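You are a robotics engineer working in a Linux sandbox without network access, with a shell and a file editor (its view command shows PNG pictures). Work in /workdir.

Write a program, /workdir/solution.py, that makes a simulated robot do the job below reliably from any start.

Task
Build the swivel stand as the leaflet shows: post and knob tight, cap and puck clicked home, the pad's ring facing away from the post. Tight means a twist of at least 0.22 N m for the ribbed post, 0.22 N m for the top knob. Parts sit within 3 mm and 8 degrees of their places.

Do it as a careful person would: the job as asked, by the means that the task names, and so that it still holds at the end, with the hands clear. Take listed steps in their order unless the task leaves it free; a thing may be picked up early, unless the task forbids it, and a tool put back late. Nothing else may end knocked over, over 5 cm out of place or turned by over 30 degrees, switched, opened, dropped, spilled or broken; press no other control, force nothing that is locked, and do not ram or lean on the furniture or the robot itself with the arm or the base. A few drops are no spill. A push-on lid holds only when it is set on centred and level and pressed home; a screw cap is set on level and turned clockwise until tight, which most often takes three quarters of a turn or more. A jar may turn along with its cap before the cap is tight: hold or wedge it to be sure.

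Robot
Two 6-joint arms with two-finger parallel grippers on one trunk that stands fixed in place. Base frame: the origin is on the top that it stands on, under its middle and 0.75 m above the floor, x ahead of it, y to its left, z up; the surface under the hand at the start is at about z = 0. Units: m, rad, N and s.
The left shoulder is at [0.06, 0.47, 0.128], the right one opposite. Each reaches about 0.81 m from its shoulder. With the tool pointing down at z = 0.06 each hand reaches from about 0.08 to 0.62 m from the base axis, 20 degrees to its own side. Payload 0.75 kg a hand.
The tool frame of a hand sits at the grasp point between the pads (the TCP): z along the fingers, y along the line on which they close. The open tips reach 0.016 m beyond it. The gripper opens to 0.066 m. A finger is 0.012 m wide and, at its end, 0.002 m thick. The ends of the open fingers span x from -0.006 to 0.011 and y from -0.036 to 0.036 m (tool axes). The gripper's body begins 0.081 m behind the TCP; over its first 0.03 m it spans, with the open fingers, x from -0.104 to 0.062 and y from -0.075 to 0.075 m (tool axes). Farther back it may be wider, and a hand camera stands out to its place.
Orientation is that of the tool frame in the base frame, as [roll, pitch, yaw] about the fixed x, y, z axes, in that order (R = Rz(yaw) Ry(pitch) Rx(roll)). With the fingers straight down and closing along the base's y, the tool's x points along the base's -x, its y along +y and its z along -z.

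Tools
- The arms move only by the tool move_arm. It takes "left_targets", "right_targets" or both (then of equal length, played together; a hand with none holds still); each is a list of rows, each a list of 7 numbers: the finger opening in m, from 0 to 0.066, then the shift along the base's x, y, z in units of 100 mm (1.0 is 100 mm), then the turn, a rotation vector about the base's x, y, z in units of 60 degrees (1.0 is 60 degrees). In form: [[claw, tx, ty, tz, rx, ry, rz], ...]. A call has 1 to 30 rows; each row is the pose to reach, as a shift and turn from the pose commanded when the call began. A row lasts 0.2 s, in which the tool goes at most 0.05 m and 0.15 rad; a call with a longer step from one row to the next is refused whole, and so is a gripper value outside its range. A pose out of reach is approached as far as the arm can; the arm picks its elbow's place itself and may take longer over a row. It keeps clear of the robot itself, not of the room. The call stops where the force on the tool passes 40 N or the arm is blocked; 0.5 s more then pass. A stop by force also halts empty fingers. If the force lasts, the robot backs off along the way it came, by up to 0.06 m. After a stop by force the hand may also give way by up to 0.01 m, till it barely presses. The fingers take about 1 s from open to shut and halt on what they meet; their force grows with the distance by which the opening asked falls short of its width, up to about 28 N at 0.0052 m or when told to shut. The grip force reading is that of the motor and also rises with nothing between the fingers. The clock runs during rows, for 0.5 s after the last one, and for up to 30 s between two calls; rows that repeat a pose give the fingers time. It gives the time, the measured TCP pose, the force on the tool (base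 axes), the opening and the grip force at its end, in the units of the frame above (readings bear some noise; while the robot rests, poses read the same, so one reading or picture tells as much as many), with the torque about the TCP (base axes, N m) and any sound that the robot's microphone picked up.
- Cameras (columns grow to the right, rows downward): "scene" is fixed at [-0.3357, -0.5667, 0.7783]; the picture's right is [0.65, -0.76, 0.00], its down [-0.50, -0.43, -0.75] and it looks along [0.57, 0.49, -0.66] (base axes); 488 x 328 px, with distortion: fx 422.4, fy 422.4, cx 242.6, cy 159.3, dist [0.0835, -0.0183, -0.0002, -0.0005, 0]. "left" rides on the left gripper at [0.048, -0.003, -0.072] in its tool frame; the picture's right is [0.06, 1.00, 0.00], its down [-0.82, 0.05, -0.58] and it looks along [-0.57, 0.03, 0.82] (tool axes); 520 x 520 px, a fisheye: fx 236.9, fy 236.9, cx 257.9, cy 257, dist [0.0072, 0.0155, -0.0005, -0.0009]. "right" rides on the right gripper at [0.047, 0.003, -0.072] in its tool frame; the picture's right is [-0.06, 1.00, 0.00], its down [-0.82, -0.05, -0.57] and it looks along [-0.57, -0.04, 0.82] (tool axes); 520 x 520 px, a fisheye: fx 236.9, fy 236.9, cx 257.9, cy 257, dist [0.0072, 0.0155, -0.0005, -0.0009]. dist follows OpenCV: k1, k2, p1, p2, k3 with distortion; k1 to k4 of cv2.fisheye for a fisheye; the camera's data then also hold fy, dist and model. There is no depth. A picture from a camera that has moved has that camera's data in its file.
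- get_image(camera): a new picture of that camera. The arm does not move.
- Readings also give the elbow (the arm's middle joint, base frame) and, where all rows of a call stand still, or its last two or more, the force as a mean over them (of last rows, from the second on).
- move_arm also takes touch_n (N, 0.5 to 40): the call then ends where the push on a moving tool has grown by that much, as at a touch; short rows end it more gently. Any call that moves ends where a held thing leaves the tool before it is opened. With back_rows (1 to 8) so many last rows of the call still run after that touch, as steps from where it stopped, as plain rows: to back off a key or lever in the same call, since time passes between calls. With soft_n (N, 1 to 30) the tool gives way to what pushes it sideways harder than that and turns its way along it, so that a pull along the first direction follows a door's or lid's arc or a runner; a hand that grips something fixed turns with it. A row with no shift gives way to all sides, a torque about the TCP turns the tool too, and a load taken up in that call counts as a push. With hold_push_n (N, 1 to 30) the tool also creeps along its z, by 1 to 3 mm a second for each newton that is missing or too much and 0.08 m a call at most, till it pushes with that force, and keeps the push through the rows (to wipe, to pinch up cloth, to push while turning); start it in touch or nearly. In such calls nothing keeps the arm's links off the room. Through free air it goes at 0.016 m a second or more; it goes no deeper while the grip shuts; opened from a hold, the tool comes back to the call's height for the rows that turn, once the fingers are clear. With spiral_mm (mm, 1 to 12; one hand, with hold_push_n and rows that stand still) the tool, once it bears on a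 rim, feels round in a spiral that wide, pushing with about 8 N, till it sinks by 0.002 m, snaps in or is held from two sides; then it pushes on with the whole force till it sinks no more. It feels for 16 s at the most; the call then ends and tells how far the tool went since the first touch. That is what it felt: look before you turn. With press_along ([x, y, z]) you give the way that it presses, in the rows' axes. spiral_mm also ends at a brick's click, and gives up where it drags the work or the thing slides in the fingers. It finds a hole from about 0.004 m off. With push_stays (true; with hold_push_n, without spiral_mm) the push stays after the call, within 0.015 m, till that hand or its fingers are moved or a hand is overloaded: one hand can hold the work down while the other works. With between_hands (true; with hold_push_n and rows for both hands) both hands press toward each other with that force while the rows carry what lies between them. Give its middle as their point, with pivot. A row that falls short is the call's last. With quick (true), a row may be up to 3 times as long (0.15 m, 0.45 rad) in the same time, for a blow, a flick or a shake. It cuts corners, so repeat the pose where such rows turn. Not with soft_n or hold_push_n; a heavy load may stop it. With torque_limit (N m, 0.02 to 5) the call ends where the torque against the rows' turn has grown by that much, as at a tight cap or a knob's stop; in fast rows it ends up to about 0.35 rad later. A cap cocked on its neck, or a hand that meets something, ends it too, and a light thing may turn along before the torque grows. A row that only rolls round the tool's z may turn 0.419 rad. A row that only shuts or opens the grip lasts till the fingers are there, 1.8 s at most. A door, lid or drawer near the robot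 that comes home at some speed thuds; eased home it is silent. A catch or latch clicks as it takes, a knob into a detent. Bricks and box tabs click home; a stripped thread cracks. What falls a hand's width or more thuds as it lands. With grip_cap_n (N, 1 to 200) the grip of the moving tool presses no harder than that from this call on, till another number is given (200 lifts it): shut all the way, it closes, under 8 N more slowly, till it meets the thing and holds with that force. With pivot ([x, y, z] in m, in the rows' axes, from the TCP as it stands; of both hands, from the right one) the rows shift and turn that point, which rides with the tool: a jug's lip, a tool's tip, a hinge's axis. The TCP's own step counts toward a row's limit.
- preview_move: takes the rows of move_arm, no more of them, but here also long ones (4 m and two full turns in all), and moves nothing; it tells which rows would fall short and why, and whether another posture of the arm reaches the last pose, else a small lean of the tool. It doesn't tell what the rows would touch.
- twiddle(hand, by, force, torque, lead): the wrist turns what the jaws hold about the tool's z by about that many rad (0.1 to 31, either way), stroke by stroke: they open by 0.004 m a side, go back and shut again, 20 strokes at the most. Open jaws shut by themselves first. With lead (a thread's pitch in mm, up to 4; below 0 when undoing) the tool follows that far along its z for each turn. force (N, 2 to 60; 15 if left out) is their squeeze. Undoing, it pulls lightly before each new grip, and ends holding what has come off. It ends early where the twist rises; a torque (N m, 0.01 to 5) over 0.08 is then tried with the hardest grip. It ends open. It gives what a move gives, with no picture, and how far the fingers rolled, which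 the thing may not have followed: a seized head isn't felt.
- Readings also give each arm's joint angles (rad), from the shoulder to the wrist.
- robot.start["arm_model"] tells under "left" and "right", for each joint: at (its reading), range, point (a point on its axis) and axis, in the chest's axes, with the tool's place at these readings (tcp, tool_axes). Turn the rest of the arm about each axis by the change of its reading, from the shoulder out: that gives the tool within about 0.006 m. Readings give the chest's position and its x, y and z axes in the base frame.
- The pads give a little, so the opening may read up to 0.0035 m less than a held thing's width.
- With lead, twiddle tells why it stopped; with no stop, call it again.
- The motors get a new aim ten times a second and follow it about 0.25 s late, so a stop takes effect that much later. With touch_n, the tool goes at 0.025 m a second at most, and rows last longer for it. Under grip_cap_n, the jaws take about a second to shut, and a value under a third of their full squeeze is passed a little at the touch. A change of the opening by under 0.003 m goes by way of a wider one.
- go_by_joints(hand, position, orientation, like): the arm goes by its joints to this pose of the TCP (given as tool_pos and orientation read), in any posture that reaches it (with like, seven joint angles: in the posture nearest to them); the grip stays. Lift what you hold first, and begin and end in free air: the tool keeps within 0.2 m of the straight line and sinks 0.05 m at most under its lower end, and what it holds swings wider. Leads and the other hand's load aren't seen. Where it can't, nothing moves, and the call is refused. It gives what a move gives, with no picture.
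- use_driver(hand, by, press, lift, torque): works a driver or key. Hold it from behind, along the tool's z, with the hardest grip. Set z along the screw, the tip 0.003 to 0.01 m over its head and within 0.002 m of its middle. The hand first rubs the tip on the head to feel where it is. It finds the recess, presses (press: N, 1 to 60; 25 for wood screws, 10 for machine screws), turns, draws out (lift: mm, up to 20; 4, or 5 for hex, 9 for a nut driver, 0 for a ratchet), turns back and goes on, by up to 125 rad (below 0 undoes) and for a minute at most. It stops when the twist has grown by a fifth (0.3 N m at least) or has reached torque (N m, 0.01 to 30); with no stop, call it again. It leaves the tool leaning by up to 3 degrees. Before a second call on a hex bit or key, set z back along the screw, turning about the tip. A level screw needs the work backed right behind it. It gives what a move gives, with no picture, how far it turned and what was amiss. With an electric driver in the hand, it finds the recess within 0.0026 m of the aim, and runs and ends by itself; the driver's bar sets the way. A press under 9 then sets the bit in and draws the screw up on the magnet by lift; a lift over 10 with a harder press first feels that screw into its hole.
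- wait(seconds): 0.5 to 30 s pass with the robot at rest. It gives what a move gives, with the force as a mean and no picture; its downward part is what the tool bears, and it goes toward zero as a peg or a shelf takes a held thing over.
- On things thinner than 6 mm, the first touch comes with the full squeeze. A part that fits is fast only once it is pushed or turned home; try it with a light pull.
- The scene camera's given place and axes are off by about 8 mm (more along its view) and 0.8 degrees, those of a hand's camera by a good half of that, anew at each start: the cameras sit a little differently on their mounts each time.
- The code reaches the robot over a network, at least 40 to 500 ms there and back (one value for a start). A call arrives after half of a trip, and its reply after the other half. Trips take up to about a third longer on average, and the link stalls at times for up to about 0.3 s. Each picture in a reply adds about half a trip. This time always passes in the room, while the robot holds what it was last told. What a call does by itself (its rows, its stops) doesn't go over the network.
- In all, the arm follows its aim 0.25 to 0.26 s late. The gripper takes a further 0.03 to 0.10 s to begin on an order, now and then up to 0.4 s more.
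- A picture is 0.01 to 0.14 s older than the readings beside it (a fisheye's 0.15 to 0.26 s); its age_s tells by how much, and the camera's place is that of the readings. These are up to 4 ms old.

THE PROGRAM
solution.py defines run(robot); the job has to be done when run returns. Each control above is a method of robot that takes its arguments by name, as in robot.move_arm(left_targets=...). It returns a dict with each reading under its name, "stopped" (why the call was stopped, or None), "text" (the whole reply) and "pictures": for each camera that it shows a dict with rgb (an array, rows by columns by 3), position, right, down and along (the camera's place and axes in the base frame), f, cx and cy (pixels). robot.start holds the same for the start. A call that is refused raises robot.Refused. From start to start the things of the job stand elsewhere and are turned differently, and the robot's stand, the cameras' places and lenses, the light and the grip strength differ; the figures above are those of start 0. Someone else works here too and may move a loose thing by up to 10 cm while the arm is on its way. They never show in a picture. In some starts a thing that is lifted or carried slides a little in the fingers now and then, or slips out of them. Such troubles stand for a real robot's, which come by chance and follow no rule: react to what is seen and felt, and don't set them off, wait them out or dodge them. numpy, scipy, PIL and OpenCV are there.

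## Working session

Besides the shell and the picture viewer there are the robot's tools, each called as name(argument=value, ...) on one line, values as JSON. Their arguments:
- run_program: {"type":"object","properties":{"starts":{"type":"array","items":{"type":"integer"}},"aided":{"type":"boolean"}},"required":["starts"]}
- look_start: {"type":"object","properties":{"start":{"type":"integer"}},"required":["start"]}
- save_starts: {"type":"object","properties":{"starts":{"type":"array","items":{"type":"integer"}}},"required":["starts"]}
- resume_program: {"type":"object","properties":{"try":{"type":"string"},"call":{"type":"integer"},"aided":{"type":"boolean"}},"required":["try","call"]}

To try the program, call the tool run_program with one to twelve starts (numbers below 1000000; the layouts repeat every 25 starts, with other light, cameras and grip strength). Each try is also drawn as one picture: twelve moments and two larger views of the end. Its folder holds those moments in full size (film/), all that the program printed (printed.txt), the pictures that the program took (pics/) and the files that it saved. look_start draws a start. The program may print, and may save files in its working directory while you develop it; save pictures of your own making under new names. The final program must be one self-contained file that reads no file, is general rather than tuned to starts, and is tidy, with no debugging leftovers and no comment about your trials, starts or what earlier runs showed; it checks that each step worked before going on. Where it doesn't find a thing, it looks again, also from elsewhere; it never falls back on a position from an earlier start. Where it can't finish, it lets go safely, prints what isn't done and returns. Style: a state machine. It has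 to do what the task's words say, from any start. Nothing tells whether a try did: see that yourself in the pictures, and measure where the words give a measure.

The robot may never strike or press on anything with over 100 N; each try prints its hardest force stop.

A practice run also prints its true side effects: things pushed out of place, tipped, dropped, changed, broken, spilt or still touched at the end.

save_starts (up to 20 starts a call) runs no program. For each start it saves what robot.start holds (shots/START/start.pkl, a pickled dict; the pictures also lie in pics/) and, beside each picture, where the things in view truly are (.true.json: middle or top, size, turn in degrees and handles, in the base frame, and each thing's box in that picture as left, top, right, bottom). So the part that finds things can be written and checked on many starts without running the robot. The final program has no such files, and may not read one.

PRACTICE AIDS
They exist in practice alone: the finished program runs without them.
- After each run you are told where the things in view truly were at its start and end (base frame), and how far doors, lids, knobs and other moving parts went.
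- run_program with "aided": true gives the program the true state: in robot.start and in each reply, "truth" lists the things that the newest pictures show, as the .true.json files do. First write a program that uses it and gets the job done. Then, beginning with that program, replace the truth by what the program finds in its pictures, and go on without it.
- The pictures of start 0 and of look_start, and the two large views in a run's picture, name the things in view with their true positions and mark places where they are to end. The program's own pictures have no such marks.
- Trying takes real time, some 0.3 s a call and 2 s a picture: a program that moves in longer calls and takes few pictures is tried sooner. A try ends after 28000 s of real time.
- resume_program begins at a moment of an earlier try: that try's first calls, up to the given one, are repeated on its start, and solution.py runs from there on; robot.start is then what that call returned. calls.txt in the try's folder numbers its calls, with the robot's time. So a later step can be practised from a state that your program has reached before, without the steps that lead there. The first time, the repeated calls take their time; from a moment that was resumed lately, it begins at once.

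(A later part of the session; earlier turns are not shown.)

```bash
cd /workdir && ls && wc -l src/*.py dev.py solution.py && free -m && nproc && cat solution.py && cat dev.py
```

```text
__pycache__
dev.py
explib.py
geo.py
kin.py
pics
runs
shots
solution.py
src
start0
tmp
  160 src/a_base.py
  145 src/b_shapes.py
  254 src/c_vision.py
  214 src/d_arm.py
  223 src/e_world.py
  132 src/f_find.py
  195 src/g_plan.py
  321 src/h_task.py
  198 src/i_job.py
  122 dev.py
    4 solution.py
 1968 total
               total        used        free      shared  buff/cache   available
Mem:            3984         262        3803          13          86        3722
Swap:              0           0           0
2
import sys; sys.path.insert(0,'/workdir')
from dev import *
def run(robot):
    robot=Rec(robot); ROBOT[:]=[robot]; J=Job(robot); work(robot,J,J.survey)
import glob,pickle,sys,time
for f in sorted(glob.glob('/workdir/src/*.py')): exec(compile(open(f).read(),f,'exec'))
np.set_printoptions(precision=2,suppress=True,linewidth=200)
def readpose(r,h): return pose(r[h+'_tool_pos'],Rotation.from_euler('xyz',r[h+'_orientation']).as_matrix())
def campose(p): 
    U,_,V=np.linalg.svd(np.stack([p['right'],p['down'],p['along']],1)); return pose(p['position'],U@V)
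def sheet(ims,cols,path='/workdir/tmp/a.png'):
    ims=list(ims)
    while len(ims)%cols: ims.append(np.zeros_like(ims[0]))
    cv2.imwrite(path,np.vstack([np.hstack(ims[i:i+cols]) for i in range(0,len(ims),cols)]))
def overlay(rgb,lens,cam,E,k=2,gamma=0.6):
    im=cv2.resize((255*(rgb[...,::-1]/255.)**gamma).astype(np.uint8),None,fx=k,fy=k,interpolation=cv2.INTER_CUBIC)
    for b,e in E.items():
        u=lens.project(apply(inverse(cam)@b.T,e.points)); r=e.errors(cam,b.T)
        for (x,y),v in zip((u+.5)*k-.5,r): cv2.circle(im,(int(x*16),int(y*16)),16,(0,255,0) if abs(v)<.6 else (0,255,255) if abs(v)<1.2 else (0,0,255),-1,cv2.LINE_AA,4)
    return im
def crop_overlay(rgb,lens,cam,E,b,n=400,pad=12):
    u=lens.project(apply(inverse(cam)@b.T,E[b].points)) if len(E[b].points) else lens.project(apply(inverse(cam)@b.T,np.zeros((1,3))))
    c=(u.max(0)+u.min(0))/2; h=(u.max(0)-u.min(0)).max()/2+pad; k=n/2/h
    M=np.array([[k,0,n/2-k*c[0]],[0,k,n/2-k*c[1]]])
    im=cv2.warpAffine((255*(rgb[...,::-1]/255.)**.6).astype(np.uint8),M,(n,n),flags=cv2.INTER_CUBIC)
    for bb,e in E.items():
        u=lens.project(apply(inverse(cam)@bb.T,e.points)); r=e.errors(cam,bb.T)
        for (x,y),v in zip(u*k+M[:,2],r): cv2.circle(im,(int(x*16),int(y*16)),18,(0,255,0) if abs(v)<.6 else (0,255,255) if abs(v)<1.2 else (0,0,255),-1,cv2.LINE_AA,4)
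    return im[::-1,::-1].copy()
MOVES=[]
def trace_move(arm,start,goal,heading,run,free):
    MOVES.append(dict(h=arm.hand,start=start,goal=goal,heading=heading,run=run,free=free,q=arm.q,aim=arm.aim.copy(),bias=arm.bias.copy(),slack=arm.slack.copy(),F=np.r_[arm.reply[arm.hand+'_force'],arm.reply[arm.hand+'_torque']],t=arm.reply['clock']))
class Rec:
    "records every call, so that a try can be replayed offline"
    def __init__(s,robot,n=0):
        s.r=robot; s.start=robot.start; s.Refused=robot.Refused; s.n=n; s.f=open('rec.pkl','wb'); s.truth=robot.start.get('truth'); s.dump('start',{},robot.start)
    def dump(s,name,kw,r):
        r=dict(r); r['pictures']={c:{**p,'rgb':cv2.imencode('.png',p['rgb'])[1]} for c,p in (r.get('pictures') or {}).items()}
        pickle.dump((s.n,name,kw,r),s.f); s.f.flush()
    def __getattr__(s,name):
        if name.startswith('_') or name in('r',): raise AttributeError(name)
        def call(**kw):
            r=getattr(s.r,name)(**kw); s.n+=1; s.dump(name,kw,r)
            if r.get('truth'): s.truth=r['truth']
            for line in r['text'].split('\n'):
                if name!='get_image' and not re.match(r'(clock|left_|right_|chest|stops so far|(left|right) joints allow)',line): note('      TEXT',line[:200])
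            return r
        return call
    def __getstate__(s): return {'n':s.n}
    def __setstate__(s,d): s.__dict__.update(d)
def load_rec(d):
    f=open(d+'/rec.pkl','rb'); out=[]
    while True:
        try: out.append(pickle.load(f))
        except Exception: return out
def decoded(r):
    r=dict(r); r['pictures']={c:{**p,'rgb':cv2.imdecode(p['rgb'],1)} for c,p in r['pictures'].items()}; return r
class Replay:
    Refused=KeyError
    def __init__(s,d,n=None):
        s.L=load_rec(d); s.start=decoded(s.L[0][3]); s.n0=s.L[0][0]; s.n=s.n0 if n is None else n
    def __getattr__(s,name):
        if name.startswith('_') or name=='L': raise AttributeError(name)
        def call(**kw):
            s.n+=1; n,nm,k,r=s.L[s.n-s.n0]; assert nm==name,(n,nm,name); return decoded(r)
        return call
def trace_photo(*a): pass
NAMES={'round base plate':'plate','steel slug':'slug','base cover':'cover','silver trim ring':'trim','white glide ring':'glide','two armed collar':'collar','pinned link':'link','pad socket':'socket','ring marked pad':'pad','watch cradle':'cradle','ribbed post':'post','top knob':'knob','red pin cap':'cap','white watch puck':'puck'}
def truth_bodies(T):
    B=[]
    for t in T:
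        if t['name'] not in NAMES: continue
        k=NAMES[t['name']]; R=rz(t['yaw']*DEG); B.append(Body(k,SHAPES[k],pose(np.r_[t['centre'][:2],t['foot_top_z'][0]]+R[:,0]*{'collar':-0.0155,'link':0.0445}.get(k,0),R)))
    return B
def survey_of(d,n=16):
    R=Replay(d); A={h:Arm(R,h) for h in HANDS}; P=[]
    for k,name,kw,r in R.L:
        if name=='get_image' and len(P)<n: R.n=k-1; P.append(A[kw['camera']].photograph())
    import json
    return World(list(A.values())),P,truth_bodies(json.load(open(f'/workdir/shots/{int(d.split("start")[-1])%25}/pics/000_scene.true.json'))['things'])
import os,re
LOG=None
def note(*a):
    global LOG
    if LOG is None: LOG=open('notes.txt','w') if '/runs/' in os.getcwd() else sys.stdout
    print(f'[{ROBOT[0].n if ROBOT else ""}]',*[round(float(x),3) if isinstance(x,float) else x for x in a],file=LOG,flush=True)
ROBOT=[]
def trace_photo(W,photo,edges,ag):
    if ROBOT and '/runs/' in os.getcwd():
        with open('looks.pkl','ab') as f: pickle.dump((ROBOT[0].n,photo.camera,[(b.kind,b.T,isinstance(b.parent,Arm),e.points.astype('f'),e.errors(photo.camera,b.T).astype('f'),ag.get(b)) for b,e in edges.items()]),f)
def true_of(kind,near):
    T=[t for t in (ROBOT[0].truth or []) if NAMES.get(t['name'])==kind]
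    if T:
        t=min(T,key=lambda t:norm(np.array(t['centre'])-near)); return t['centre'],t['foot_top_z'],t['yaw'],t['tilt']
    return (None,)*4
def checkpoint(obj,tag):
    pickle.dump(obj,open(f'ck_{ROBOT[0].n}.pkl','wb')); note('CHECKPOINT',tag)
def restore(robot,d,n):
    obj=pickle.load(open(f'/workdir/runs/{d}/ck_{n}.pkl','rb')); robot=Rec(robot,n); ROBOT[:]=[robot]
    for a in obj.arms: a.robot=robot
    return obj
def show_looks(d,ns,cols=3,n=520,crop=None,dots=True):
    R={k:r for k,name,kw,r in load_rec(d) if name=='get_image'}; L={}; f=open(d+'/looks.pkl','rb')
    while True:
        try: x=pickle.load(f); L[x[0]]=x
        except Exception: break
    ims=[]
    for k in ns:
        k=max(j for j in R if j<=k); p=list(decoded(R[k])['pictures'].values())[0]; lens=Lens(p); cx,cy,h=crop or (260,260,260); s=n/2/h; M=np.array([[-s,0,n/2+s*cx],[0,-s,n/2+s*cy]])
        im=cv2.warpAffine((255*(p['rgb'][...,::-1]/255.)**.65).astype(np.uint8),M,(n,n),flags=cv2.INTER_CUBIC)
        if k in L and dots:
            for kind,T,held,pts,err,ag in L[k][2]:
                for (x,y),v in zip(lens.project(apply(inverse(L[k][1])@T,pts))*-s+M[:,2],err): cv2.circle(im,(int(x*16),int(y*16)),13,(0,255,0) if abs(v)<.6 else (0,255,255) if abs(v)<1.2 else (0,0,255),-1,cv2.LINE_AA,4)
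        cv2.putText(im,str(k),(3,18),0,.6,(0,255,255),1); ims.append(im)
    sheet(ims,cols)

def truth_offset(body):
    B=[b for b in truth_bodies(ROBOT[0].truth or []) if b.kind==body.kind]
    if B:
        b=min(B,key=lambda b:norm(b.T[:3,3]-body.T[:3,3])); return 'est-true '+str(((body.T-b.T)[:3,3]*1e3).round(1))+f' tilt {tilt_of(body.T)/DEG:.1f}/{true_of(body.kind,body.T[:3,3])[3]}'
def resumed(robot,d,n):
    J=restore(robot,d,n)
    for old,new in zip(J.steps,leaflet_steps()):
        for k in ('seat','entries','turns','fixing','carrier','push'): setattr(old,k,getattr(new,k))
    for b in J.world.bodies: b.solids=SHAPES[b.kind]
    return J
```

```bash
cd /workdir && cat src/h_task.py
```

```text
# ---------------------------------------------------------------- handling parts

PARK = (0.33, 0.47, 0.24, 0)
VIEWS = ((0.20, 0.10, 0.21, -80), (0.31, 0.04, 0.2, -50), (0.42, 0.13, 0.21, 0, 8), (0.45, 0.28, 0.21, -60),
         (0.47, 0.42, 0.21, 10, 8), (0.30, 0.42, 0.21, 60), (0.33, 0.22, 0.22, 0), (0.19, 0.19, 0.2, -50, -8))
HOVER, CRUISE = 15 * MM, 0.1
TIGHT, LONGEST_THREAD = 0.33, 50
PLAY = {"plate": spread(0.5, 0.5), "cover": spread(0.1), "collar": spread(0.1, 1.5), "cradle": spread(0.1),
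        "link": spread(0.1, 0.5, 0.1, 0.6), "socket": spread(0.1, 0.5, 0.1, 0.5)}
HAND_SOLIDS = [box((98, 80), 0, -160, -76, DARK, at=(-32, 0)), box((30, 45), 0, -76, -20, DARK)]


@dataclass
class Move:
    """A part, the arm that takes it with the tool's pose on it, where it lay and where it may end."""
    body: Body
    arm: Arm
    grip: Grip
    tool: np.ndarray
    origin: np.ndarray
    goals: list
    step: Step = None
    seat: np.ndarray = None
    tries: int = 0


def collar_headings(place):
    """The collar's turns at which the right arm reaches the parts that go onto it."""
    away = place - SHOULDER["right"]
    return np.arctan2(away[1], away[0]) - np.array([90, 75]) * DEG


def top_of(body):
    return apply(body.T, body.corners)[:, 2].max()


class Fitter:
    """What the two hands can do with the parts."""

    def __init__(self, robot):
        self.arms = [Arm(robot, hand) for hand in HANDS]
        self.world, self.clues = World(self.arms), []

    def part(self, kind):
        return next((body for body in self.world.bodies if body.kind == kind), None)

    def held(self, arm):
        return next((body for body in self.world.bodies if body.parent is arm), None)

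    def others(self, body):
        return self.world.without([body])

    def mate(self, arm):
        return self.arms[arm is self.arms[0]]

    def missed(self):
        return [body for body in self.world.bodies if body.missed]

    def grips(self, body):
        carried = [other.kind for other in self.world.group(body) if other is not body]
        return next(([grip] for kind, grip in STAND_GRIPS.items() if kind in carried), GRIPS[body.kind])

    def locate(self, bodies, photos, least):
        """Seek the bodies in the photos; tells whether any was found."""
        world = self.world
        found = Search(world.without(self.missed()), photos).find([world.lumped(body) for body in bodies], least)
        for k, T in found.items():
            world.put(bodies[k], None, T, spread(4, 4))
        return bool(found)

    def look(self, arm):
        """Take a photo, and seek in it whatever is missed; gives each body's agreement."""
        photo = arm.photograph()
        seen = self.world.absorb(photo)
        self.clues = self.clues[-2:] + [photo] if self.missed() else []
        if self.clues and self.locate(self.missed(), self.clues, 0.58):
            return self.world.absorb(photo)
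        return seen

    def jog_stand(self):
        """Allow for what a touch may have done to the stand."""
        for body in self.world.group(self.part("plate")):
            self.world.loosen(body, PLAY.get(body.kind, spread(0)))

    def hears(self, sound):
        """Whether the sound was heard since this was last asked."""
        heard = any(sound in arm.heard for arm in self.arms)
        for arm in self.arms:
            arm.heard = arm.heard.replace(sound, "")
        return heard

    def travel(self, arm, goal, opening=None):
        if not arm.anchored:
            arm.anchor()
        load, points, floor = self.held(arm), hand_points(max(arm.width, opening or 0)), CRUISE
        if load:
            points = np.vstack([points, apply(load.local, surface_points(self.world.lumped(load).solids))])
            floor = max([top_of(self.world.lumped(body)) + PASSING for body in self.missed()], default=0)
        obstacles = self.others(load) + [Body("hand", HAND_SOLIDS, self.mate(arm).T)]
        path = find_route(arm, goal, points, obstacles, floor)
        if path is None:
            raise Setback(f"the {arm.hand} arm finds no free way")
        arm.opening, arm.hover = arm.opening if opening is None else opening, 0.0
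        arm.follow(path)
        arm.hover = goal[2, 3]

    def withdraw(self, arm):
        """Rise straight to the height at which the hand arrived."""
        arm.go(shifted(arm.T, max(arm.hover - arm.T[2, 3], HOVER) * UP), pace=0.5)

    def get_clear(self, arm):
        """After a setback: note a lost part, open the fingers unless they hold one, and rise."""
        load = self.held(arm)
        if not load and arm.T[2, 3] > 0.19 and arm.anchored and arm.opening:
            return
        arm.press(0)
        if load and arm.width < 2.5 * MM:
            self.world.lose(load)
        if not arm.opening and not self.held(arm):
            arm.open_to(arm.width + 12 * MM)
        if arm.T[2, 3] < (arm.hover or np.inf) - 8 * MM:
            self.withdraw(arm)
        self.look(arm)

    def park(self, arm):
        home = hand_pose(arm.hand, *PARK)
        if norm(arm.T[:3, 3] - home[:3, 3]) > 0.04:
            self.travel(arm, home)

    def goals(self, step):
        seat = self.part(step.carrier).T @ pose(np.array(step.seat) * MM)
        turns = collar_headings(seat[:3, 3]) - yaw_of(seat) if step.kind == "collar" else np.array(step.turns) * DEG
        return [seat @ pose(R=rz(a)) for a in turns]

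    def stand_goals(self, site):
        plate, collar = self.part("plate"), self.part("collar")
        if not collar.rests_on(plate):
            return upright_at([site])
        return [pose(site, rz(a + yaw_of(plate.T) - yaw_of(collar.T))) for a in collar_headings(site)]

    def plan_move(self, body, goals, step=None):
        """The best arm and grip for taking the body to one of the goals, or None."""
        screw, rise = bool(step) and step.fixing == "screws", HOVER + (step.entries[0] * MM if step else 0)
        obstacles, best, least = self.others(body), None, np.inf
        beside = obstacles + [other for other in self.world.group(body) if other.kind not in (body.kind, "post", "knob")]
        for lean, grip, arm in itertools.product((0,) if screw else LEANS, self.grips(body), self.arms):
            if abs(lean) > grip.most_lean or step and not grip.fits or least < 0.06 * abs(lean) + 0.3:
                continue
            wide, narrow, known = hand_points(grip.opening), hand_points((grip.width + 8) * MM), {}
            for heading in grip.headings:
                tool = grip.tool(heading, lean, screw)
                cost = pose_cost(arm, body.T @ tool, 0.04, wide, beside) + 0.06 * abs(lean)
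                for goal in goals if cost < least else ():
                    key = ((goal @ tool).round(3) + 0.0).tobytes()
                    if key not in known:
                        known[key] = pose_cost(arm, shifted(goal @ tool, 3 * MM * UP), rise, narrow, obstacles)
                    if cost + known[key] < least:
                        best, least = Move(body, arm, grip, tool, body.T, goals, step), cost + known[key]
        return best

    def grasp(self, move):
        arm, body, grip, tool = move.arm, move.body, move.grip, move.tool
        self.park(self.mate(arm))
        rise = top_of(self.world.lumped(body)) - apply(body.T, np.array(grip.tips) * MM)[2] + HOVER
        self.travel(arm, shifted(body.T @ tool, rise * UP), grip.opening)
        self.world.loosen(body, spread(2, 2))
        if not self.look(arm)[body] > SEEN:
            self.world.lose(body)
        if body.missed or norm((body.T - move.origin)[:3, 3]) > 0.012:
            raise Setback(f"the {body.kind} is not where it was")
        arm.settle(shifted(body.T @ tool, rise * UP), PINCH, 5 * MM, 10 * MM)
        arm.approach(body.T @ tool, PINCH, 6 * MM)
        arm.line_up(body.T @ tool, PINCH, 1.2 * MM)
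        arm.swing_down(PINCH, apply(body.T @ tool, PINCH)[2])
        arm.open_to(0)
        note("pick", body.kind, arm.hand, "lean", tilt_of(tool) / DEG, "width", arm.width, "off", twist_between(inverse(tool), inverse(arm.T) @ body.T) * 1e3)  # DEV
        if abs(arm.width - grip.width * MM) > 4.5 * MM:
            raise Setback(f"the fingers missed the {body.kind}")

    def lift(self, move):
        arm, body = move.arm, move.body
        local, wanted, tips = inverse(arm.T) @ body.T, inverse(move.tool), np.array(move.grip.tips) * MM
        between_pads = shifted(wanted, (apply(local, tips) - apply(wanted, tips)) * [1, 0, 1])
        self.world.put(body, arm, between_pads, spread(1, 2, 0.7, 1.5))
        self.withdraw(arm)
        seen = self.look(arm)
        note("   in hand", seen.get(body), twist_between(wanted, body.local) * 1e3)  # DEV
        if seen[body] < 0.25:
            raise Setback(f"the {body.kind} is not seen in the fingers")

    def best_goal(self, arm, body, goals, rise):
        points, obstacles = hand_points(arm.width + 8 * MM), self.others(body)
        costs = [pose_cost(arm, shifted(goal @ inverse(body.local), 5 * MM * UP), rise - 5 * MM, points, obstacles, 0) for goal in goals]
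        if not np.isfinite(min(costs)):
            raise Setback(f"the {body.kind} can't be brought to its place as it is held")
        return goals[np.argmin(costs)]

    def release(self, arm, body, parent, local):
        arm.press(0)
        arm.open_to(arm.width + 12 * MM)
        self.world.put(body, parent, local, spread(0.7, 2, 1, 1) if parent else spread(2, 3))
        arm.hover = arm.T[2, 3] + top_of(self.world.lumped(body)) + HOVER - apply(arm.T, FINGER_BODY)[:, 2].min()
        self.withdraw(arm)
        self.jog_stand()
        return self.look(arm)[body]

    def set_down(self, arm, body, goals):
        goal = self.best_goal(arm, body, goals, HOVER)
        self.travel(arm, shifted(goal @ inverse(body.local), 0.02 * UP))
        self.world.loosen(body, 2 * SLIP)
        self.look(arm)
        arm.go(shifted(goal @ inverse(body.local), -2.5 * MM * UP), pace=0.25, free=False)
        return self.release(arm, body, None, standing(body.T))

    def watch(self, arm, place):
        """Bring a hand's camera to where it sees the place from the side."""
        towards = unit((place - SHOULDER[arm.hand]) * [1, 1, 0])
        R = rz(np.arctan2(towards[1], towards[0])) @ ry(-25 * DEG) @ DOWN
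        self.travel(arm, pose(place - 0.135 * towards + 0.015 * UP, R), OPEN)

    def insert(self, arm, body, step):
        carrier, world, plate = self.part(step.carrier), self.world, self.part("plate")
        clear = step.entries[0] * MM + HOVER
        seat = inverse(carrier.T) @ self.best_goal(arm, body, self.goals(step), clear)
        cameras = [arm, self.mate(arm)] if step.kind == "pad" else [arm]

        def tool(height):
            return shifted(carrier.T @ seat @ inverse(body.local), height * UP)

        def offset():
            return (body.T - carrier.T @ seat)[:3, 3]

        def look(scale):
            self.jog_stand()
            world.loosen(body, scale * SLIP)
            for camera in cameras:
                seen = self.look(camera)
                note("      look", camera.hand, seen[body], seen[plate], offset() * 1e3, truth_offset(body))  # DEV
                if plate.missed or norm(offset()[:2]) > 0.012:
                    raise Setback("the stand is not where it was")

        def find_entry(entry, within):
            arm.approach(tool(entry), body.local[:3, 3], min(7 * MM, offset()[2] - entry))
            for attempt in range(8):
                foot, level = body.local[:3, 3], (carrier.T @ seat)[2, 3] + entry
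                if not attempt and within < MM:
                    arm.line_up(tool(entry), foot, 3 * within)
                    look(0.5)
                arm.line_up(tool(entry), foot, within)
                before = offset()  # DEV
                arm.swing_down(foot, level - 6 * MM)
                note("   peck", before * 1e3, offset() * 1e3, "entry", entry * 1e3, "F", arm.reply[arm.hand + "_force"])  # DEV
                look(0.5)
                if offset()[2] < entry - 2 * MM:
                    return
            raise Setback(f"the {step.name} does not go on")

        self.travel(arm, tool(clear))
        for camera in cameras[1:]:
            self.watch(camera, body.T[:3, 3])
        look(2.5)
        if step.fixing == "screws" and (tilt_of(body.local) > 3 * DEG or norm(body.local[:2, 3]) > 3 * MM):
            raise Setback(f"the {step.name} is held askew")
        arm.settle(tool(clear), body.local[:3, 3], 5 * MM, 10 * MM)
        for entry in step.entries:
            find_entry(entry * MM, (0.4 if entry == step.entries[-1] else 1.2) * MM)
        if step.entries[-1] > 5:
            arm.go(tool(-step.push * MM), pace=0.2, free=False)
            note("   down", offset() * 1e3, "F", arm.reply[arm.hand + "_force"])  # DEV
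        if step.fixing == "rests" and offset()[2] > 6 * MM:
            raise Setback(f"the {step.name} sticks on its way down")
        return seat

    def free_rolls(self, arm, body):
        """The least and the most that the wrist can roll to where it is."""
        points, obstacles, ends = np.vstack([HAND_BODY]), self.others(body), []
        for way in (-1, 1):
            angle = arm.roll
            while way * angle < 2.6 and clearance(apply(arm.T @ pose(R=rz(angle + way * 0.1 - arm.roll)), points), obstacles) > 0.01:
                angle += way * 0.1
            ends.append(angle)
        return ends

    def stroke(self, arm, last, running):
        """Roll clockwise under a light push; tells whether the twist grew to tight over the running ones."""
        arm.press(9)
        while arm.roll < last - 0.01:
            free, torque = np.median(running), arm.roll_to(min(arm.roll + 0.75, last))
            note("      roll", arm.roll, torque, arm.T[:3, 3] * 1e3, arm.reply[arm.hand + "_force"], true_of("plate", 0)[2], true_of("collar", 0)[2])  # DEV
            running.append(torque)
            if torque > free + 0.15:
                torques = [arm.roll_to(arm.roll + 0.06) for _ in range(3)]
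                note("      twist", torques, true_of("plate", 0)[2])  # DEV
                if np.mean(torques) > free + TIGHT:
                    return True
        return False

    def screw(self, arm, body, carrier, seat):
        """Turn the part down its thread, stroke by stroke, until it is tight."""
        world, plate, running = self.world, self.part("plate"), [0.1]
        first, last = self.free_rolls(arm, body)
        above = arm.T[2, 3] - body.T[2, 3]
        for _ in range(int(LONGEST_THREAD / (last - first)) + 2):
            height = arm.T[2, 3] - above - (carrier.T @ seat)[2, 3]
            world.put(body, carrier, shifted(seat, height * UP), spread(0.3, 0, 1))
            before, tight = arm.T, self.stroke(arm, last, running)
            arm.press(0)
            moved = (arm.T - before)[:3, 3]
            plate.local, body.local = shifted(plate.local, moved * [1, 1, 0]), shifted(body.local, moved * UP)
            world.loosen(plate, spread(2, 2))
            note("   stroke", height * 1e3, moved * 1e3, true_of(body.kind, 0))  # DEV
            if tight:
                return
            arm.open_to(arm.width + 12 * MM)
            arm.roll_to(first)
            self.look(arm)
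            arm.settle(pose(body.T[:3, 3] + above * UP, rz(yaw_of(arm.T[:3, :3] @ DOWN)) @ DOWN), np.zeros(3), 0.8 * MM, 1.5 * MM)
            arm.open_to(0)
        raise Setback(f"the {body.kind} does not come tight")
```

```bash
cd /workdir && cat src/i_job.py
```

```text
# ---------------------------------------------------------------- the state machine

SMALL = ("slug",) * 4 + ("trim", "glide", "glide", "puck", "cap", "knob")
# Things are sought in these rounds, the large ones first.
KIT = (SCENERY, ("plate", "cover", "collar", "link"), SMALL + ("post", "cradle", "socket"))
SITES = [p for p in itertools.product(np.arange(0.18, 0.27, 0.01), np.arange(-0.06, 0.02, 0.01), [0])
         if norm(p[:2] - SHOULDER["right"][:2]) < 0.495 and norm(p[:2] - SHOULDER["left"][:2]) < 0.53]
KEEP_OUT = {"slug": 0.086, "cover": 0.08, "trim": 0.09, "post": 0.11, "link": 0.13, "socket": 0.13}
MOST_TRIES = 14


def upright_at(places):
    return [pose(place, rz(a * DEG)) for place in places for a in ANY_TURN]


class Job(Fitter):
    """Each state is a method that does its work and gives the next state."""

    def __init__(self, robot):
        super().__init__(robot)
        self.steps, self.site, self.move = leaflet_steps(), None, None

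    @property
    def step(self):
        return next((step for step in self.steps if not step.done), None)

    def loose(self):
        return [body for body in self.others(self.part("plate")) if body.kind in GRIPS]

    def blockers(self, site):
        return [body for body in self.loose()
                if norm(apply(body.T, surface_points(body.solids))[:, :2] - site[:2]).min() < KEEP_OUT.get(body.kind, 0.105)]

    def free_places(self, body, arms):
        """Poses for the body on one free spot after another, the roomiest and nearest first."""
        others = self.others(body) + [Body("site", [disc(110, 0, 20, DARK)], pose(self.site))]
        outline, start = surface_points(body.solids), body.T[:3, 3]
        turned = [turned_on_table(body.solids, a * DEG) for a in ANY_TURN]
        enough = norm(apply(turned[0], outline)[:, :2]).max() + 0.04

        def merit(spot):
            room, head_room = clearance(spot[None], others, enough), clearance(spot[None] + 0.11 * UP, others, 0.15)
            return 12 * room + 4 * head_room - norm(spot - start)

        spots, offered = [SHOULDER[arm.hand] * [1, 1, 0] + reach * rz(SIDE[arm.hand] * bearing)[:, 0] for arm in arms
                          for reach in np.arange(0.26, 0.48, 0.03) for bearing in np.arange(0, 1.4, 0.08)], [start]
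        for spot in sorted(spots, key=merit, reverse=True):
            if norm(np.array(offered) - spot).min() > 0.06:
                offered.append(spot)
                yield [shifted(T, spot) for T in turned if clearance(apply(T, outline) + spot, others) > 0.015]

    def plan_aside(self, body):
        """A move of the body to a free spot, or else of a neighbour that may be in the way."""
        crowd = sorted(self.loose(), key=lambda other: norm(other.T[:3, 3] - body.T[:3, 3]))[:3]
        moves = (self.plan_move(other, places) for other in crowd if self.plan_move(other, [other.T])
                 for places in itertools.islice(self.free_places(other, self.arms), 8) if other.kind != "pad")
        return next(filter(None, moves), None)

    # ---- states

    def survey(self):
        world, photos = self.world, []
        self.park(self.arms[1])
        for arm in self.arms:
            for view in VIEWS:
                self.travel(arm, hand_pose(arm.hand, *view))
                photos.append(arm.photograph())
            self.park(arm)
        world.calibrate(photos)
        for kind in sum(KIT, ()):
            world.lose(Body(kind, SHAPES[kind], pose()))
        world.put(Body("pad", SHAPES["pad"], pose()), self.part("holder"), pose(7 * MM * UP), spread(1, 1, 0.3, 1))
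        for rounds in ([SMALL + ("plate", "cover")], KIT):
            for body in world.bodies:
                body.missed = not body.parent
            for kinds in rounds:
                self.locate([body for body in world.bodies if body.kind in kinds], photos, 0.45)
            for photo in photos:
                world.absorb(photo)
        return self.plan

    def search(self):
        """Look from one place after another, the nearest first, until the missed thing is found."""
        body = self.missed()[0]
        views = [(arm, hand_pose(arm.hand, *view)) for arm in self.arms for view in VIEWS]
        for arm, view in sorted(views, key=lambda v: norm(apply(v[1], (-0.08, 0, 0.2)) - body.T[:3, 3])):
            if clearance(apply(view, hand_points(OPEN)), self.world.bodies) > 0.03:
                self.park(self.mate(arm))
                self.travel(arm, view, OPEN)
                self.look(arm)
            if not body.missed:
                return self.plan
        print(f"The {body.kind} can't be found.")
        return self.finish

    def plan(self):
        checkpoint(self, "plan")  # DEV
        if self.hears("pop"):
            next(step for step in self.steps if step.kind == "cap").done = False
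        plate, step = self.part("plate"), self.step
        if self.missed():
            return self.search
        if step is None:
            return self.finish
        if self.site is None:
            self.site = min(map(np.array, SITES), key=lambda p: len(self.blockers(p)) + norm(p - (0.21, -0.01, 0)))
        if norm(plate.T[:3, 3] - self.site) > 0.022:
            blockers = self.blockers(self.site)
            self.move = self.plan_aside(blockers[0]) if blockers else self.plan_move(plate, self.stand_goals(self.site))
        else:
            goals = self.goals(step)
            step.body = step.body or min((b for b in self.loose() if b.kind == step.kind), key=lambda b: norm(b.T[:3, 3] - goals[0][:3, 3]))
            self.move = self.plan_move(step.body, goals, step) or self.plan_aside(step.body)
        step.moves += 1
        if not self.move or step.moves > MOST_TRIES:
            note("SETBACK", "no way")  # DEV
            print(f"No way is found to go on with the {step.name}.")
            return self.finish
        return self.take

    def take(self):
        move, step = self.move, self.move.step
        self.grasp(move)
        if step and step.fixing != "rests" and step.sits(above=step.entries[0] - 1.5):
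            move.seat = step.nearest_seat(move.body.local)
            return self.tighten if step.fixing == "screws" else self.click
        self.lift(move)
        return self.fit if step else self.put_down

    def put_down(self):
        seen = self.set_down(self.move.arm, self.move.body, self.move.goals)
        note("   set down", seen, truth_offset(self.move.body))  # DEV
        return self.plan

    def fit(self):
        checkpoint(self, "fit")  # DEV
        move = self.move
        self.hears("snap")
        move.seat = self.insert(move.arm, move.body, move.step)
        return {"rests": self.let_go, "screws": self.tighten, "clicks": self.click}[move.step.fixing]

    def tighten(self):
        move = self.move
        self.screw(move.arm, move.body, self.part(move.step.carrier), move.seat)
        return self.let_go

    def click(self):
        arm, body = self.move.arm, self.move.body
        for force in (12, 19, 26):
            arm.press(force)
            note("   press", force, arm.T[2, 3] * 1e3, arm.reply[arm.hand + "_force"], true_of(body.kind, 0))  # DEV
            if self.hears("snap"):
                return self.let_go
        if self.held(arm):
            raise Setback(f"the {body.kind} does not click")
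        return self.let_go

    def let_go(self):
        arm, body, step, seat = self.move.arm, self.move.body, self.move.step, self.move.seat
        seen = self.release(arm, body, self.part(step.carrier), seat)
        note("   seen", seen, twist_between(seat, body.local) * 1e3, true_of(body.kind, body.T[:3, 3]))  # DEV
        if seen < 0.2:
            self.world.lose(body)
        if not step.sits():
            raise Setback(f"the {step.name} does not sit right")
        step.done = True
        return self.plan

    def recover(self):
        """Get the hand clear; then try again with the part that it still holds, or put that down."""
        move, step = self.move, self.step or self.steps[-1]
        step.setbacks += 1
        if step.setbacks > MOST_TRIES:
            return self.finish
        for arm in self.arms:
            self.get_clear(arm)
        if not move or not self.held(move.arm):
            return self.plan if self.world.bodies else self.survey
        move.tries += 1
        if move.tries > 2:
            move.step, move.goals = None, [move.origin] + next(self.free_places(move.body, [move.arm]))
        return self.fit if move.step else self.put_down

    def finish(self):
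        for arm in self.arms:
            self.park(arm)
        print("Not done:", [step.name for step in self.steps if not step.done])


def work(robot, job, state):
    while state:
        try:
            state = state()
        except (Setback, robot.Refused) as trouble:
            note("SETBACK", trouble)  # DEV
            state = None if state == job.finish else job.recover
```

```bash
cd /workdir && cat src/a_base.py src/b_shapes.py
```

```text
import itertools
from dataclasses import dataclass, field, replace
from functools import cached_property, lru_cache

import cv2
import numpy as np
from scipy.optimize import linear_sum_assignment
from scipy.spatial.transform import Rotation

MM = 1e-3
DEG = np.pi / 180
HANDS = ("left", "right")
OPEN = 0.066
UP = np.array([0.0, 0.0, 1.0])
DOWN = np.diag([-1.0, 1.0, -1.0])


# ---------------------------------------------------------------- poses

def rx(a):
    c, s = np.cos(a), np.sin(a)
    return np.array([[1.0, 0, 0], [0, c, -s], [0, s, c]])


def ry(a):
    c, s = np.cos(a), np.sin(a)
    return np.array([[c, 0, s], [0, 1.0, 0], [-s, 0, c]])


def rz(a):
    c, s = np.cos(a), np.sin(a)
    return np.array([[c, -s, 0], [s, c, 0], [0, 0, 1.0]])


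def turn(vector):
    return cv2.Rodrigues(np.array(vector, float))[0]


def turn_vector(R):
    return Rotation.from_matrix(R).as_rotvec()


def pose(p=(0, 0, 0), R=None):
    T = np.eye(4)
    T[:3, 3] = p
    if R is not None:
        T[:3, :3] = R
    return T


def inverse(T):
    return pose(-T[:3, 3] @ T[:3, :3], T[:3, :3].T)


def apply(T, points):
    return np.asarray(points) @ T[:3, :3].T + T[:3, 3]


def shifted(T, shift):
    return pose(T[:3, 3] + shift, T[:3, :3])


def nudged(T, twist):
    """T shifted by twist[:3] and turned about its own origin by twist[3:], in base axes."""
    return pose(T[:3, 3] + twist[:3], turn(twist[3:]) @ T[:3, :3])


def twist_between(A, B):
    """The twist that nudges A onto B."""
    return np.r_[B[:3, 3] - A[:3, 3], turn_vector(B[:3, :3] @ A[:3, :3].T)]


def skew(v):
    return np.array([[0.0, -v[2], v[1]], [v[2], 0, -v[0]], [-v[1], v[0], 0]])


def adjoint(T):
    """Turns a twist in the frame T into one about the base's origin."""
    A = np.kron(np.eye(2), T[:3, :3])
    A[:3, 3:] = skew(T[:3, 3]) @ T[:3, :3]
    return A


def yaw_of(T):
    return np.arctan2(T[1, 0] - T[0, 1], T[0, 0] + T[1, 1])


def standing(T):
    """The upright pose on the table under T."""
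    return pose(T[:3, 3] * [1, 1, 0], rz(yaw_of(T)))


def tilt_of(T):
    return np.arccos(min(1.0, abs(T[2, 2])))


def wrap(a, period=2 * np.pi):
    return (a + period / 2) % period - period / 2


def norm(v):
    return np.sqrt((np.asarray(v) ** 2).sum(-1))


def unit(v):
    return v / np.maximum(norm(v), 1e-12)[..., None]


def cross(a, b):
    return a[..., [1, 2, 0]] * b[..., [2, 0, 1]] - a[..., [2, 0, 1]] * b[..., [1, 2, 0]]


# ---------------------------------------------------------------- kinematics

SIDE = {"left": -1.0, "right": 1.0}
SHOULDER = {"left": np.array([0.06, 0.47, 0.128]), "right": np.array([0.06, -0.47, 0.128])}
UPPER_ARM, FOREARM, WRIST_TO_TCP, ELBOW_SET = 0.30588, 0.3, 0.19974, 0.1959
JOINT_MIN = np.array([-2.9, -1.7, 0.42, -1.5, 0.4, -2.97])
JOINT_MAX = np.array([2.9, 1.17, 3.02, 1.5, 2.14, 2.97])


def joint_axes(hand, q):
    """The tool pose, and each joint's axis and a point on it."""
    s, shoulder = SIDE[hand], SHOULDER[hand]
    waist = rz(s * q[0])
    elbow = shoulder + (waist @ ry(q[1] + ELBOW_SET))[:, 2] * UPPER_ARM
    forearm = waist @ ry(q[1] + q[2]) @ rz(s * q[3])
    wrist = elbow + forearm[:, 2] * FOREARM
    R = forearm @ ry(q[4]) @ rz(s * q[5])
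    axes = np.array([s * UP, waist[:, 1], waist[:, 1], s * forearm[:, 2], forearm[:, 1], s * R[:, 2]])
    return pose(wrist + R[:, 2] * WRIST_TO_TCP, R), axes, np.array([shoulder] * 2 + [elbow] + [wrist] * 3)


def forward(hand, q):
    return joint_axes(hand, q)[0]


def jacobian(hand, q):
    T, axes, points = joint_axes(hand, q)
    return np.vstack([cross(axes, T[:3, 3] - points).T, axes.T])


def joints_for(hand, T):
    """Elbow-up joint angles; the elbow is straight where T is too far away."""
    s = SIDE[hand]
    wrist = T[:3, 3] - T[:3, 2] * WRIST_TO_TCP - SHOULDER[hand]
    heading = np.arctan2(wrist[1], wrist[0])
    span = np.clip(norm(wrist), 0.02, UPPER_ARM + FOREARM - 1e-6)
    slope = np.arctan2(norm(wrist[:2]), wrist[2])
    upper = slope - np.arccos((UPPER_ARM ** 2 + span ** 2 - FOREARM ** 2) / (2 * UPPER_ARM * span)) - ELBOW_SET
    fore = slope + np.arccos((FOREARM ** 2 + span ** 2 - UPPER_ARM ** 2) / (2 * FOREARM * span))
    M = (rz(heading) @ ry(fore)).T @ T[:3, :3]
    return np.array([s * heading, upper, fore - upper, s * np.arctan2(M[1, 2], M[0, 2]),
                     np.arccos(np.clip(M[2, 2], -1, 1)), s * np.arctan2(M[2, 1], -M[2, 0])])


def joint_margin(hand, T):
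    """How far (rad) the tightest joint is from its limit; below zero T is out of reach."""
    q = joints_for(hand, T)
    return min((q - JOINT_MIN).min(), (JOINT_MAX - q).min())


# ---------------------------------------------------------------- shapes of the parts

TABLE, DARK, DARK_SIDE, WHITE, WHITE_SIDE, STEEL, STEEL_SIDE, RED, RED_SIDE, CREAM, CREAM_SIDE = range(11)
# Colours relative to that of the table top.
COLOURS = np.array([[0.85, 0.85, 0.85], [0.45, 0.32, 0.27], [0.15, 0.13, 0.12], [1.9, 1.35, 1.1],
                    [1.0, 0.75, 0.6], [1.25, 0.89, 0.74], [0.7, 0.65, 0.62], [1.4, 0.25, 0.2],
                    [0.7, 0.15, 0.13], [1.6, 1.1, 0.85], [1.2, 0.85, 0.7]])
OCTAGON = np.array([[1, 0], [0, 1], [0.70711, 0.70711], [0.70711, -0.70711]])


@dataclass(eq=False)
class Solid:
    """A rounded rectangle (a circle if half equals corner) drawn out along z, maybe with a hole."""
    half: np.ndarray
    corner: float
    low: float
    high: float
    paint: int
    frame: np.ndarray
    hole: "Solid" = None
    outlines: str = "top foot sides"

    def moved(self, T):
        return replace(self, frame=T @ self.frame, hole=self.hole and self.hole.moved(T))

    def span(self, origin, rays):
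        """Where rays (own frame) enter and leave, and whether they enter by an end face."""
        rays = np.where(abs(rays) < 1e-9, 1e-9, rays)
        a, b = (self.low - origin[2]) / rays[:, 2], (self.high - origin[2]) / rays[:, 2]
        if self.half.max() <= self.corner:
            square = rays[:, 0] ** 2 + rays[:, 1] ** 2
            middle = -(rays[:, :2] @ origin[:2]) / square
            under = middle ** 2 - (origin[:2] @ origin[:2] - self.corner ** 2) / square
            chord = np.sign(under) * np.sqrt(abs(under))
            near, far = middle - chord, middle + chord
        else:
            reach = abs(OCTAGON) @ (self.half - self.corner) + self.corner
            speed = rays[:, :2] @ OCTAGON.T + 1e-12
            middle, chord = -(OCTAGON @ origin[:2]) / speed, reach / abs(speed)
            near, far = (middle - chord).max(1), (middle + chord).min(1)
        ends = np.minimum(a, b)
        return np.maximum(near, ends), np.minimum(far, np.maximum(a, b)), ends > near

    def cast(self, origin, rays):
        """Depth (inf for a miss) and paint of the first surface that each ray meets."""
        near, far, on_end = self.span(origin, rays)
        if self.hole:
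            enter, leave, _ = self.hole.span(origin, rays)
            inside = (enter <= near + 1e-7) & (leave > near)
            on_floor = origin[2] + leave * rays[:, 2] < self.hole.low + 1e-6
            near, on_end = np.where(inside, leave + 1e-7, near), np.where(inside, on_floor, on_end)
        return np.where((near < far) & (near > 0), near, np.inf), np.where(on_end, self.paint, self.paint + 1)

    def distance(self, points):
        """Distance of points (own frame) from the surface, below zero inside."""
        d = abs(points[:, :2]) - (self.half - self.corner)
        side = norm(np.maximum(d, 0)) + np.minimum(d.max(1), 0) - self.corner
        end = np.maximum(self.low - points[:, 2], points[:, 2] - self.high)
        return np.hypot(np.maximum(side, 0), np.maximum(end, 0)) + np.minimum(np.maximum(side, end), 0)

    def rim(self, step):
        """Points round the outline as (corner x, corner y, angle of the normal)."""
        if self.half.max() <= self.corner:
            count = int(np.clip(2 * np.pi * self.corner / step, 12, 110))
            return np.c_[np.zeros((count, 2)), np.arange(count) * 2 * np.pi / count]
        rows = []
        for k, (x, y) in enumerate(((1, 0), (0, 1), (-1, 0), (0, -1))):
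            count = int(np.clip(2 * self.half[1 - k % 2] / step, 3, 30))
            rows += [(x or t, y or t, k * np.pi / 2) for t in (2 * np.arange(count) + 1) / count - 1]
        return np.array(rows)

    def marks(self, eye, step):
        """Points on the outlines seen from eye, as rim() plus (share of the height, is upright)."""
        rim, rows = self.rim(step), [np.zeros((0, 5))]
        for name, level in (("foot", 0.0), ("top", 1.0)):
            if name in self.outlines:
                rows.append(np.c_[rim, np.full(len(rim), level), np.zeros(len(rim))])
        if "sides" in self.outlines:
            signs = np.array([[1, 1], [-1, 1], [-1, -1], [1, -1]])
            towards = signs * (self.half - self.corner) - eye[:2]
            ahead = np.arctan2(-eye[1], -eye[0])
            bearing = wrap(np.arctan2(towards[:, 1], towards[:, 0]) - ahead)
            spread = np.arcsin(np.minimum(1, self.corner / norm(towards)))
            count = int(np.clip((self.high - self.low) * norm(eye[:2]) / norm(eye) / step, 1, 16))
            for side in (1, -1):
                k = np.argmax(side * bearing + spread)
                angle = ahead + bearing[k] + side * (spread[k] + np.pi / 2)
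                rows.append(np.array([(*signs[k], angle, (i + 0.5) / count, 1) for i in range(count)]))
        return np.vstack(rows)

    def points(self, marks):
        """Places and tangents of marks in the part's frame."""
        c, s = np.cos(marks[:, 2]), np.sin(marks[:, 2])
        places = np.c_[marks[:, :2] * (self.half - self.corner) + self.corner * np.c_[c, s],
                       self.low + marks[:, 3] * (self.high - self.low)]
        tangents = np.where(marks[:, 4:] > 0, UP, np.c_[-s, c, 0 * c])
        return apply(self.frame, places), tangents @ self.frame[:3, :3].T


def box(half, corner, low, high, paint, at=(0, 0), yaw=0, hole=None, outlines="top foot sides", frame=None):
    """A solid from sizes in mm and degrees; hole is (half, corner, floor)."""
    frame = pose((at[0] * MM, at[1] * MM, 0), rz(yaw * DEG)) if frame is None else frame
    if hole:
        hole = box(*hole, high, paint, frame=frame, outlines="top foot" if hole[2] <= 0 else "top")
    return Solid(np.array(half) * MM, corner * MM, low * MM, high * MM, paint, frame, hole, outlines)


def disc(radius, low, high, paint, bore=None, floor=None, **more):
    hole = bore and ((bore, bore), bore, low if floor is None else floor)
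    return box((radius, radius), radius, low, high, paint, hole=hole, **more)


POCKETS = [38.2 * rz(a * DEG)[:2, 0] for a in (45, 135, 225, 315)]
ROUND_PIN, SQUARE_PIN, LINK_PIN = np.array([36.0, 42.0]), np.array([44.3, -36.0]), np.array([-89.3, 0.0])
SHAPES = {
    "plate": [disc(65.9, 0, 4.2, DARK), disc(61.5, 4.2, 7.6, DARK, outlines="top"),
              disc(10.7, 7.6, 44.8, DARK), disc(3.2, 44.8, 59.4, STEEL)]
             + [disc(16.3, 7.6, 10.8, DARK, bore=15.1, at=at, outlines="top") for at in POCKETS],
    "slug": [disc(13.45, 0, 13.3, STEEL)],
    "cover": [disc(65.4, 0, 19.6, DARK), disc(19.85, 24, 34, DARK, bore=11.4, outlines="top")],
    "trim": [disc(20.8, 0, 7.45, STEEL, bore=11.6)],
    "post": [disc(19.4, 0, 39.5, DARK), disc(8.8, 39.5, 71.6, STEEL), disc(3.3, 71.6, 85.4, STEEL)],
    "glide": [disc(19.45, 0, 7.35, WHITE, bore=9.15)],
    "collar": [disc(23.8, 0, 17.25, DARK, bore=9.35), disc(4.0, 9.1, 21.8, STEEL, at=ROUND_PIN),
               box((4.9, 4.9), 0.5, 9.1, 24, STEEL, at=SQUARE_PIN), disc(2.7, 24, 32.5, STEEL, at=SQUARE_PIN)]
              + [disc(10.9, 0, 9.1, DARK, at=at) for at in (ROUND_PIN, SQUARE_PIN)]
              + [box((17, 7.9), 0, 0, 9.1, DARK, at=0.65 * at, yaw=np.arctan2(at[1], at[0]) / DEG)
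                 for at in (ROUND_PIN, SQUARE_PIN)],
    "knob": [disc(19.0, 0, 17.3, DARK), disc(12.15, 17, 19.75, STEEL, outlines="top")],
    "cradle": [disc(17.85, 16.9, 25.3, DARK, bore=14.3, floor=21.5), disc(10.5, 0, 16.9, DARK)],
    "link": [box((10.6, 10.6), 7.5, 0, 15.2, DARK, hole=((5.05, 5.05), 0, 0)),
             box((44.55, 8.55), 0, 0, 15.2, DARK, at=(-54.55, 0)),
             box((4.2, 4.2), 0.5, 15.2, 25.8, STEEL, at=LINK_PIN)],
    "puck": [disc(13.9, 0, 11.3, WHITE)],
    "cap": [disc(8.7, 0, 10.1, RED)],
    "socket": [box((15.7, 9.8), 2, 0, 35.8, DARK, hole=((6.05, 3.6), 0, 14))],
    "pad": [box((42.3, 50.3), 9.5, -3.5, 3.5, DARK, frame=pose((0, 0, 0.072), rx(np.pi / 2))),
            disc(23.35, 3.4, 3.6, WHITE, bore=19.3, frame=pose((0, 0, 0.0757), rx(np.pi / 2)), outlines="top"),
            box((5.5, 3.2), 0, 0, 22, DARK)],
    "holder": [box((49.5, 21.5), 0, 0, 3, CREAM), box((32, 8.5), 0, 3, 27, CREAM, outlines="")],
    "leaflet": [box((94, 210), 0, 0, 3, CREAM),
                box((2, 210), 0, 0, 303, CREAM, frame=pose((-0.09, 0, 0), ry(28.5 * DEG)), outlines="")],
}
```

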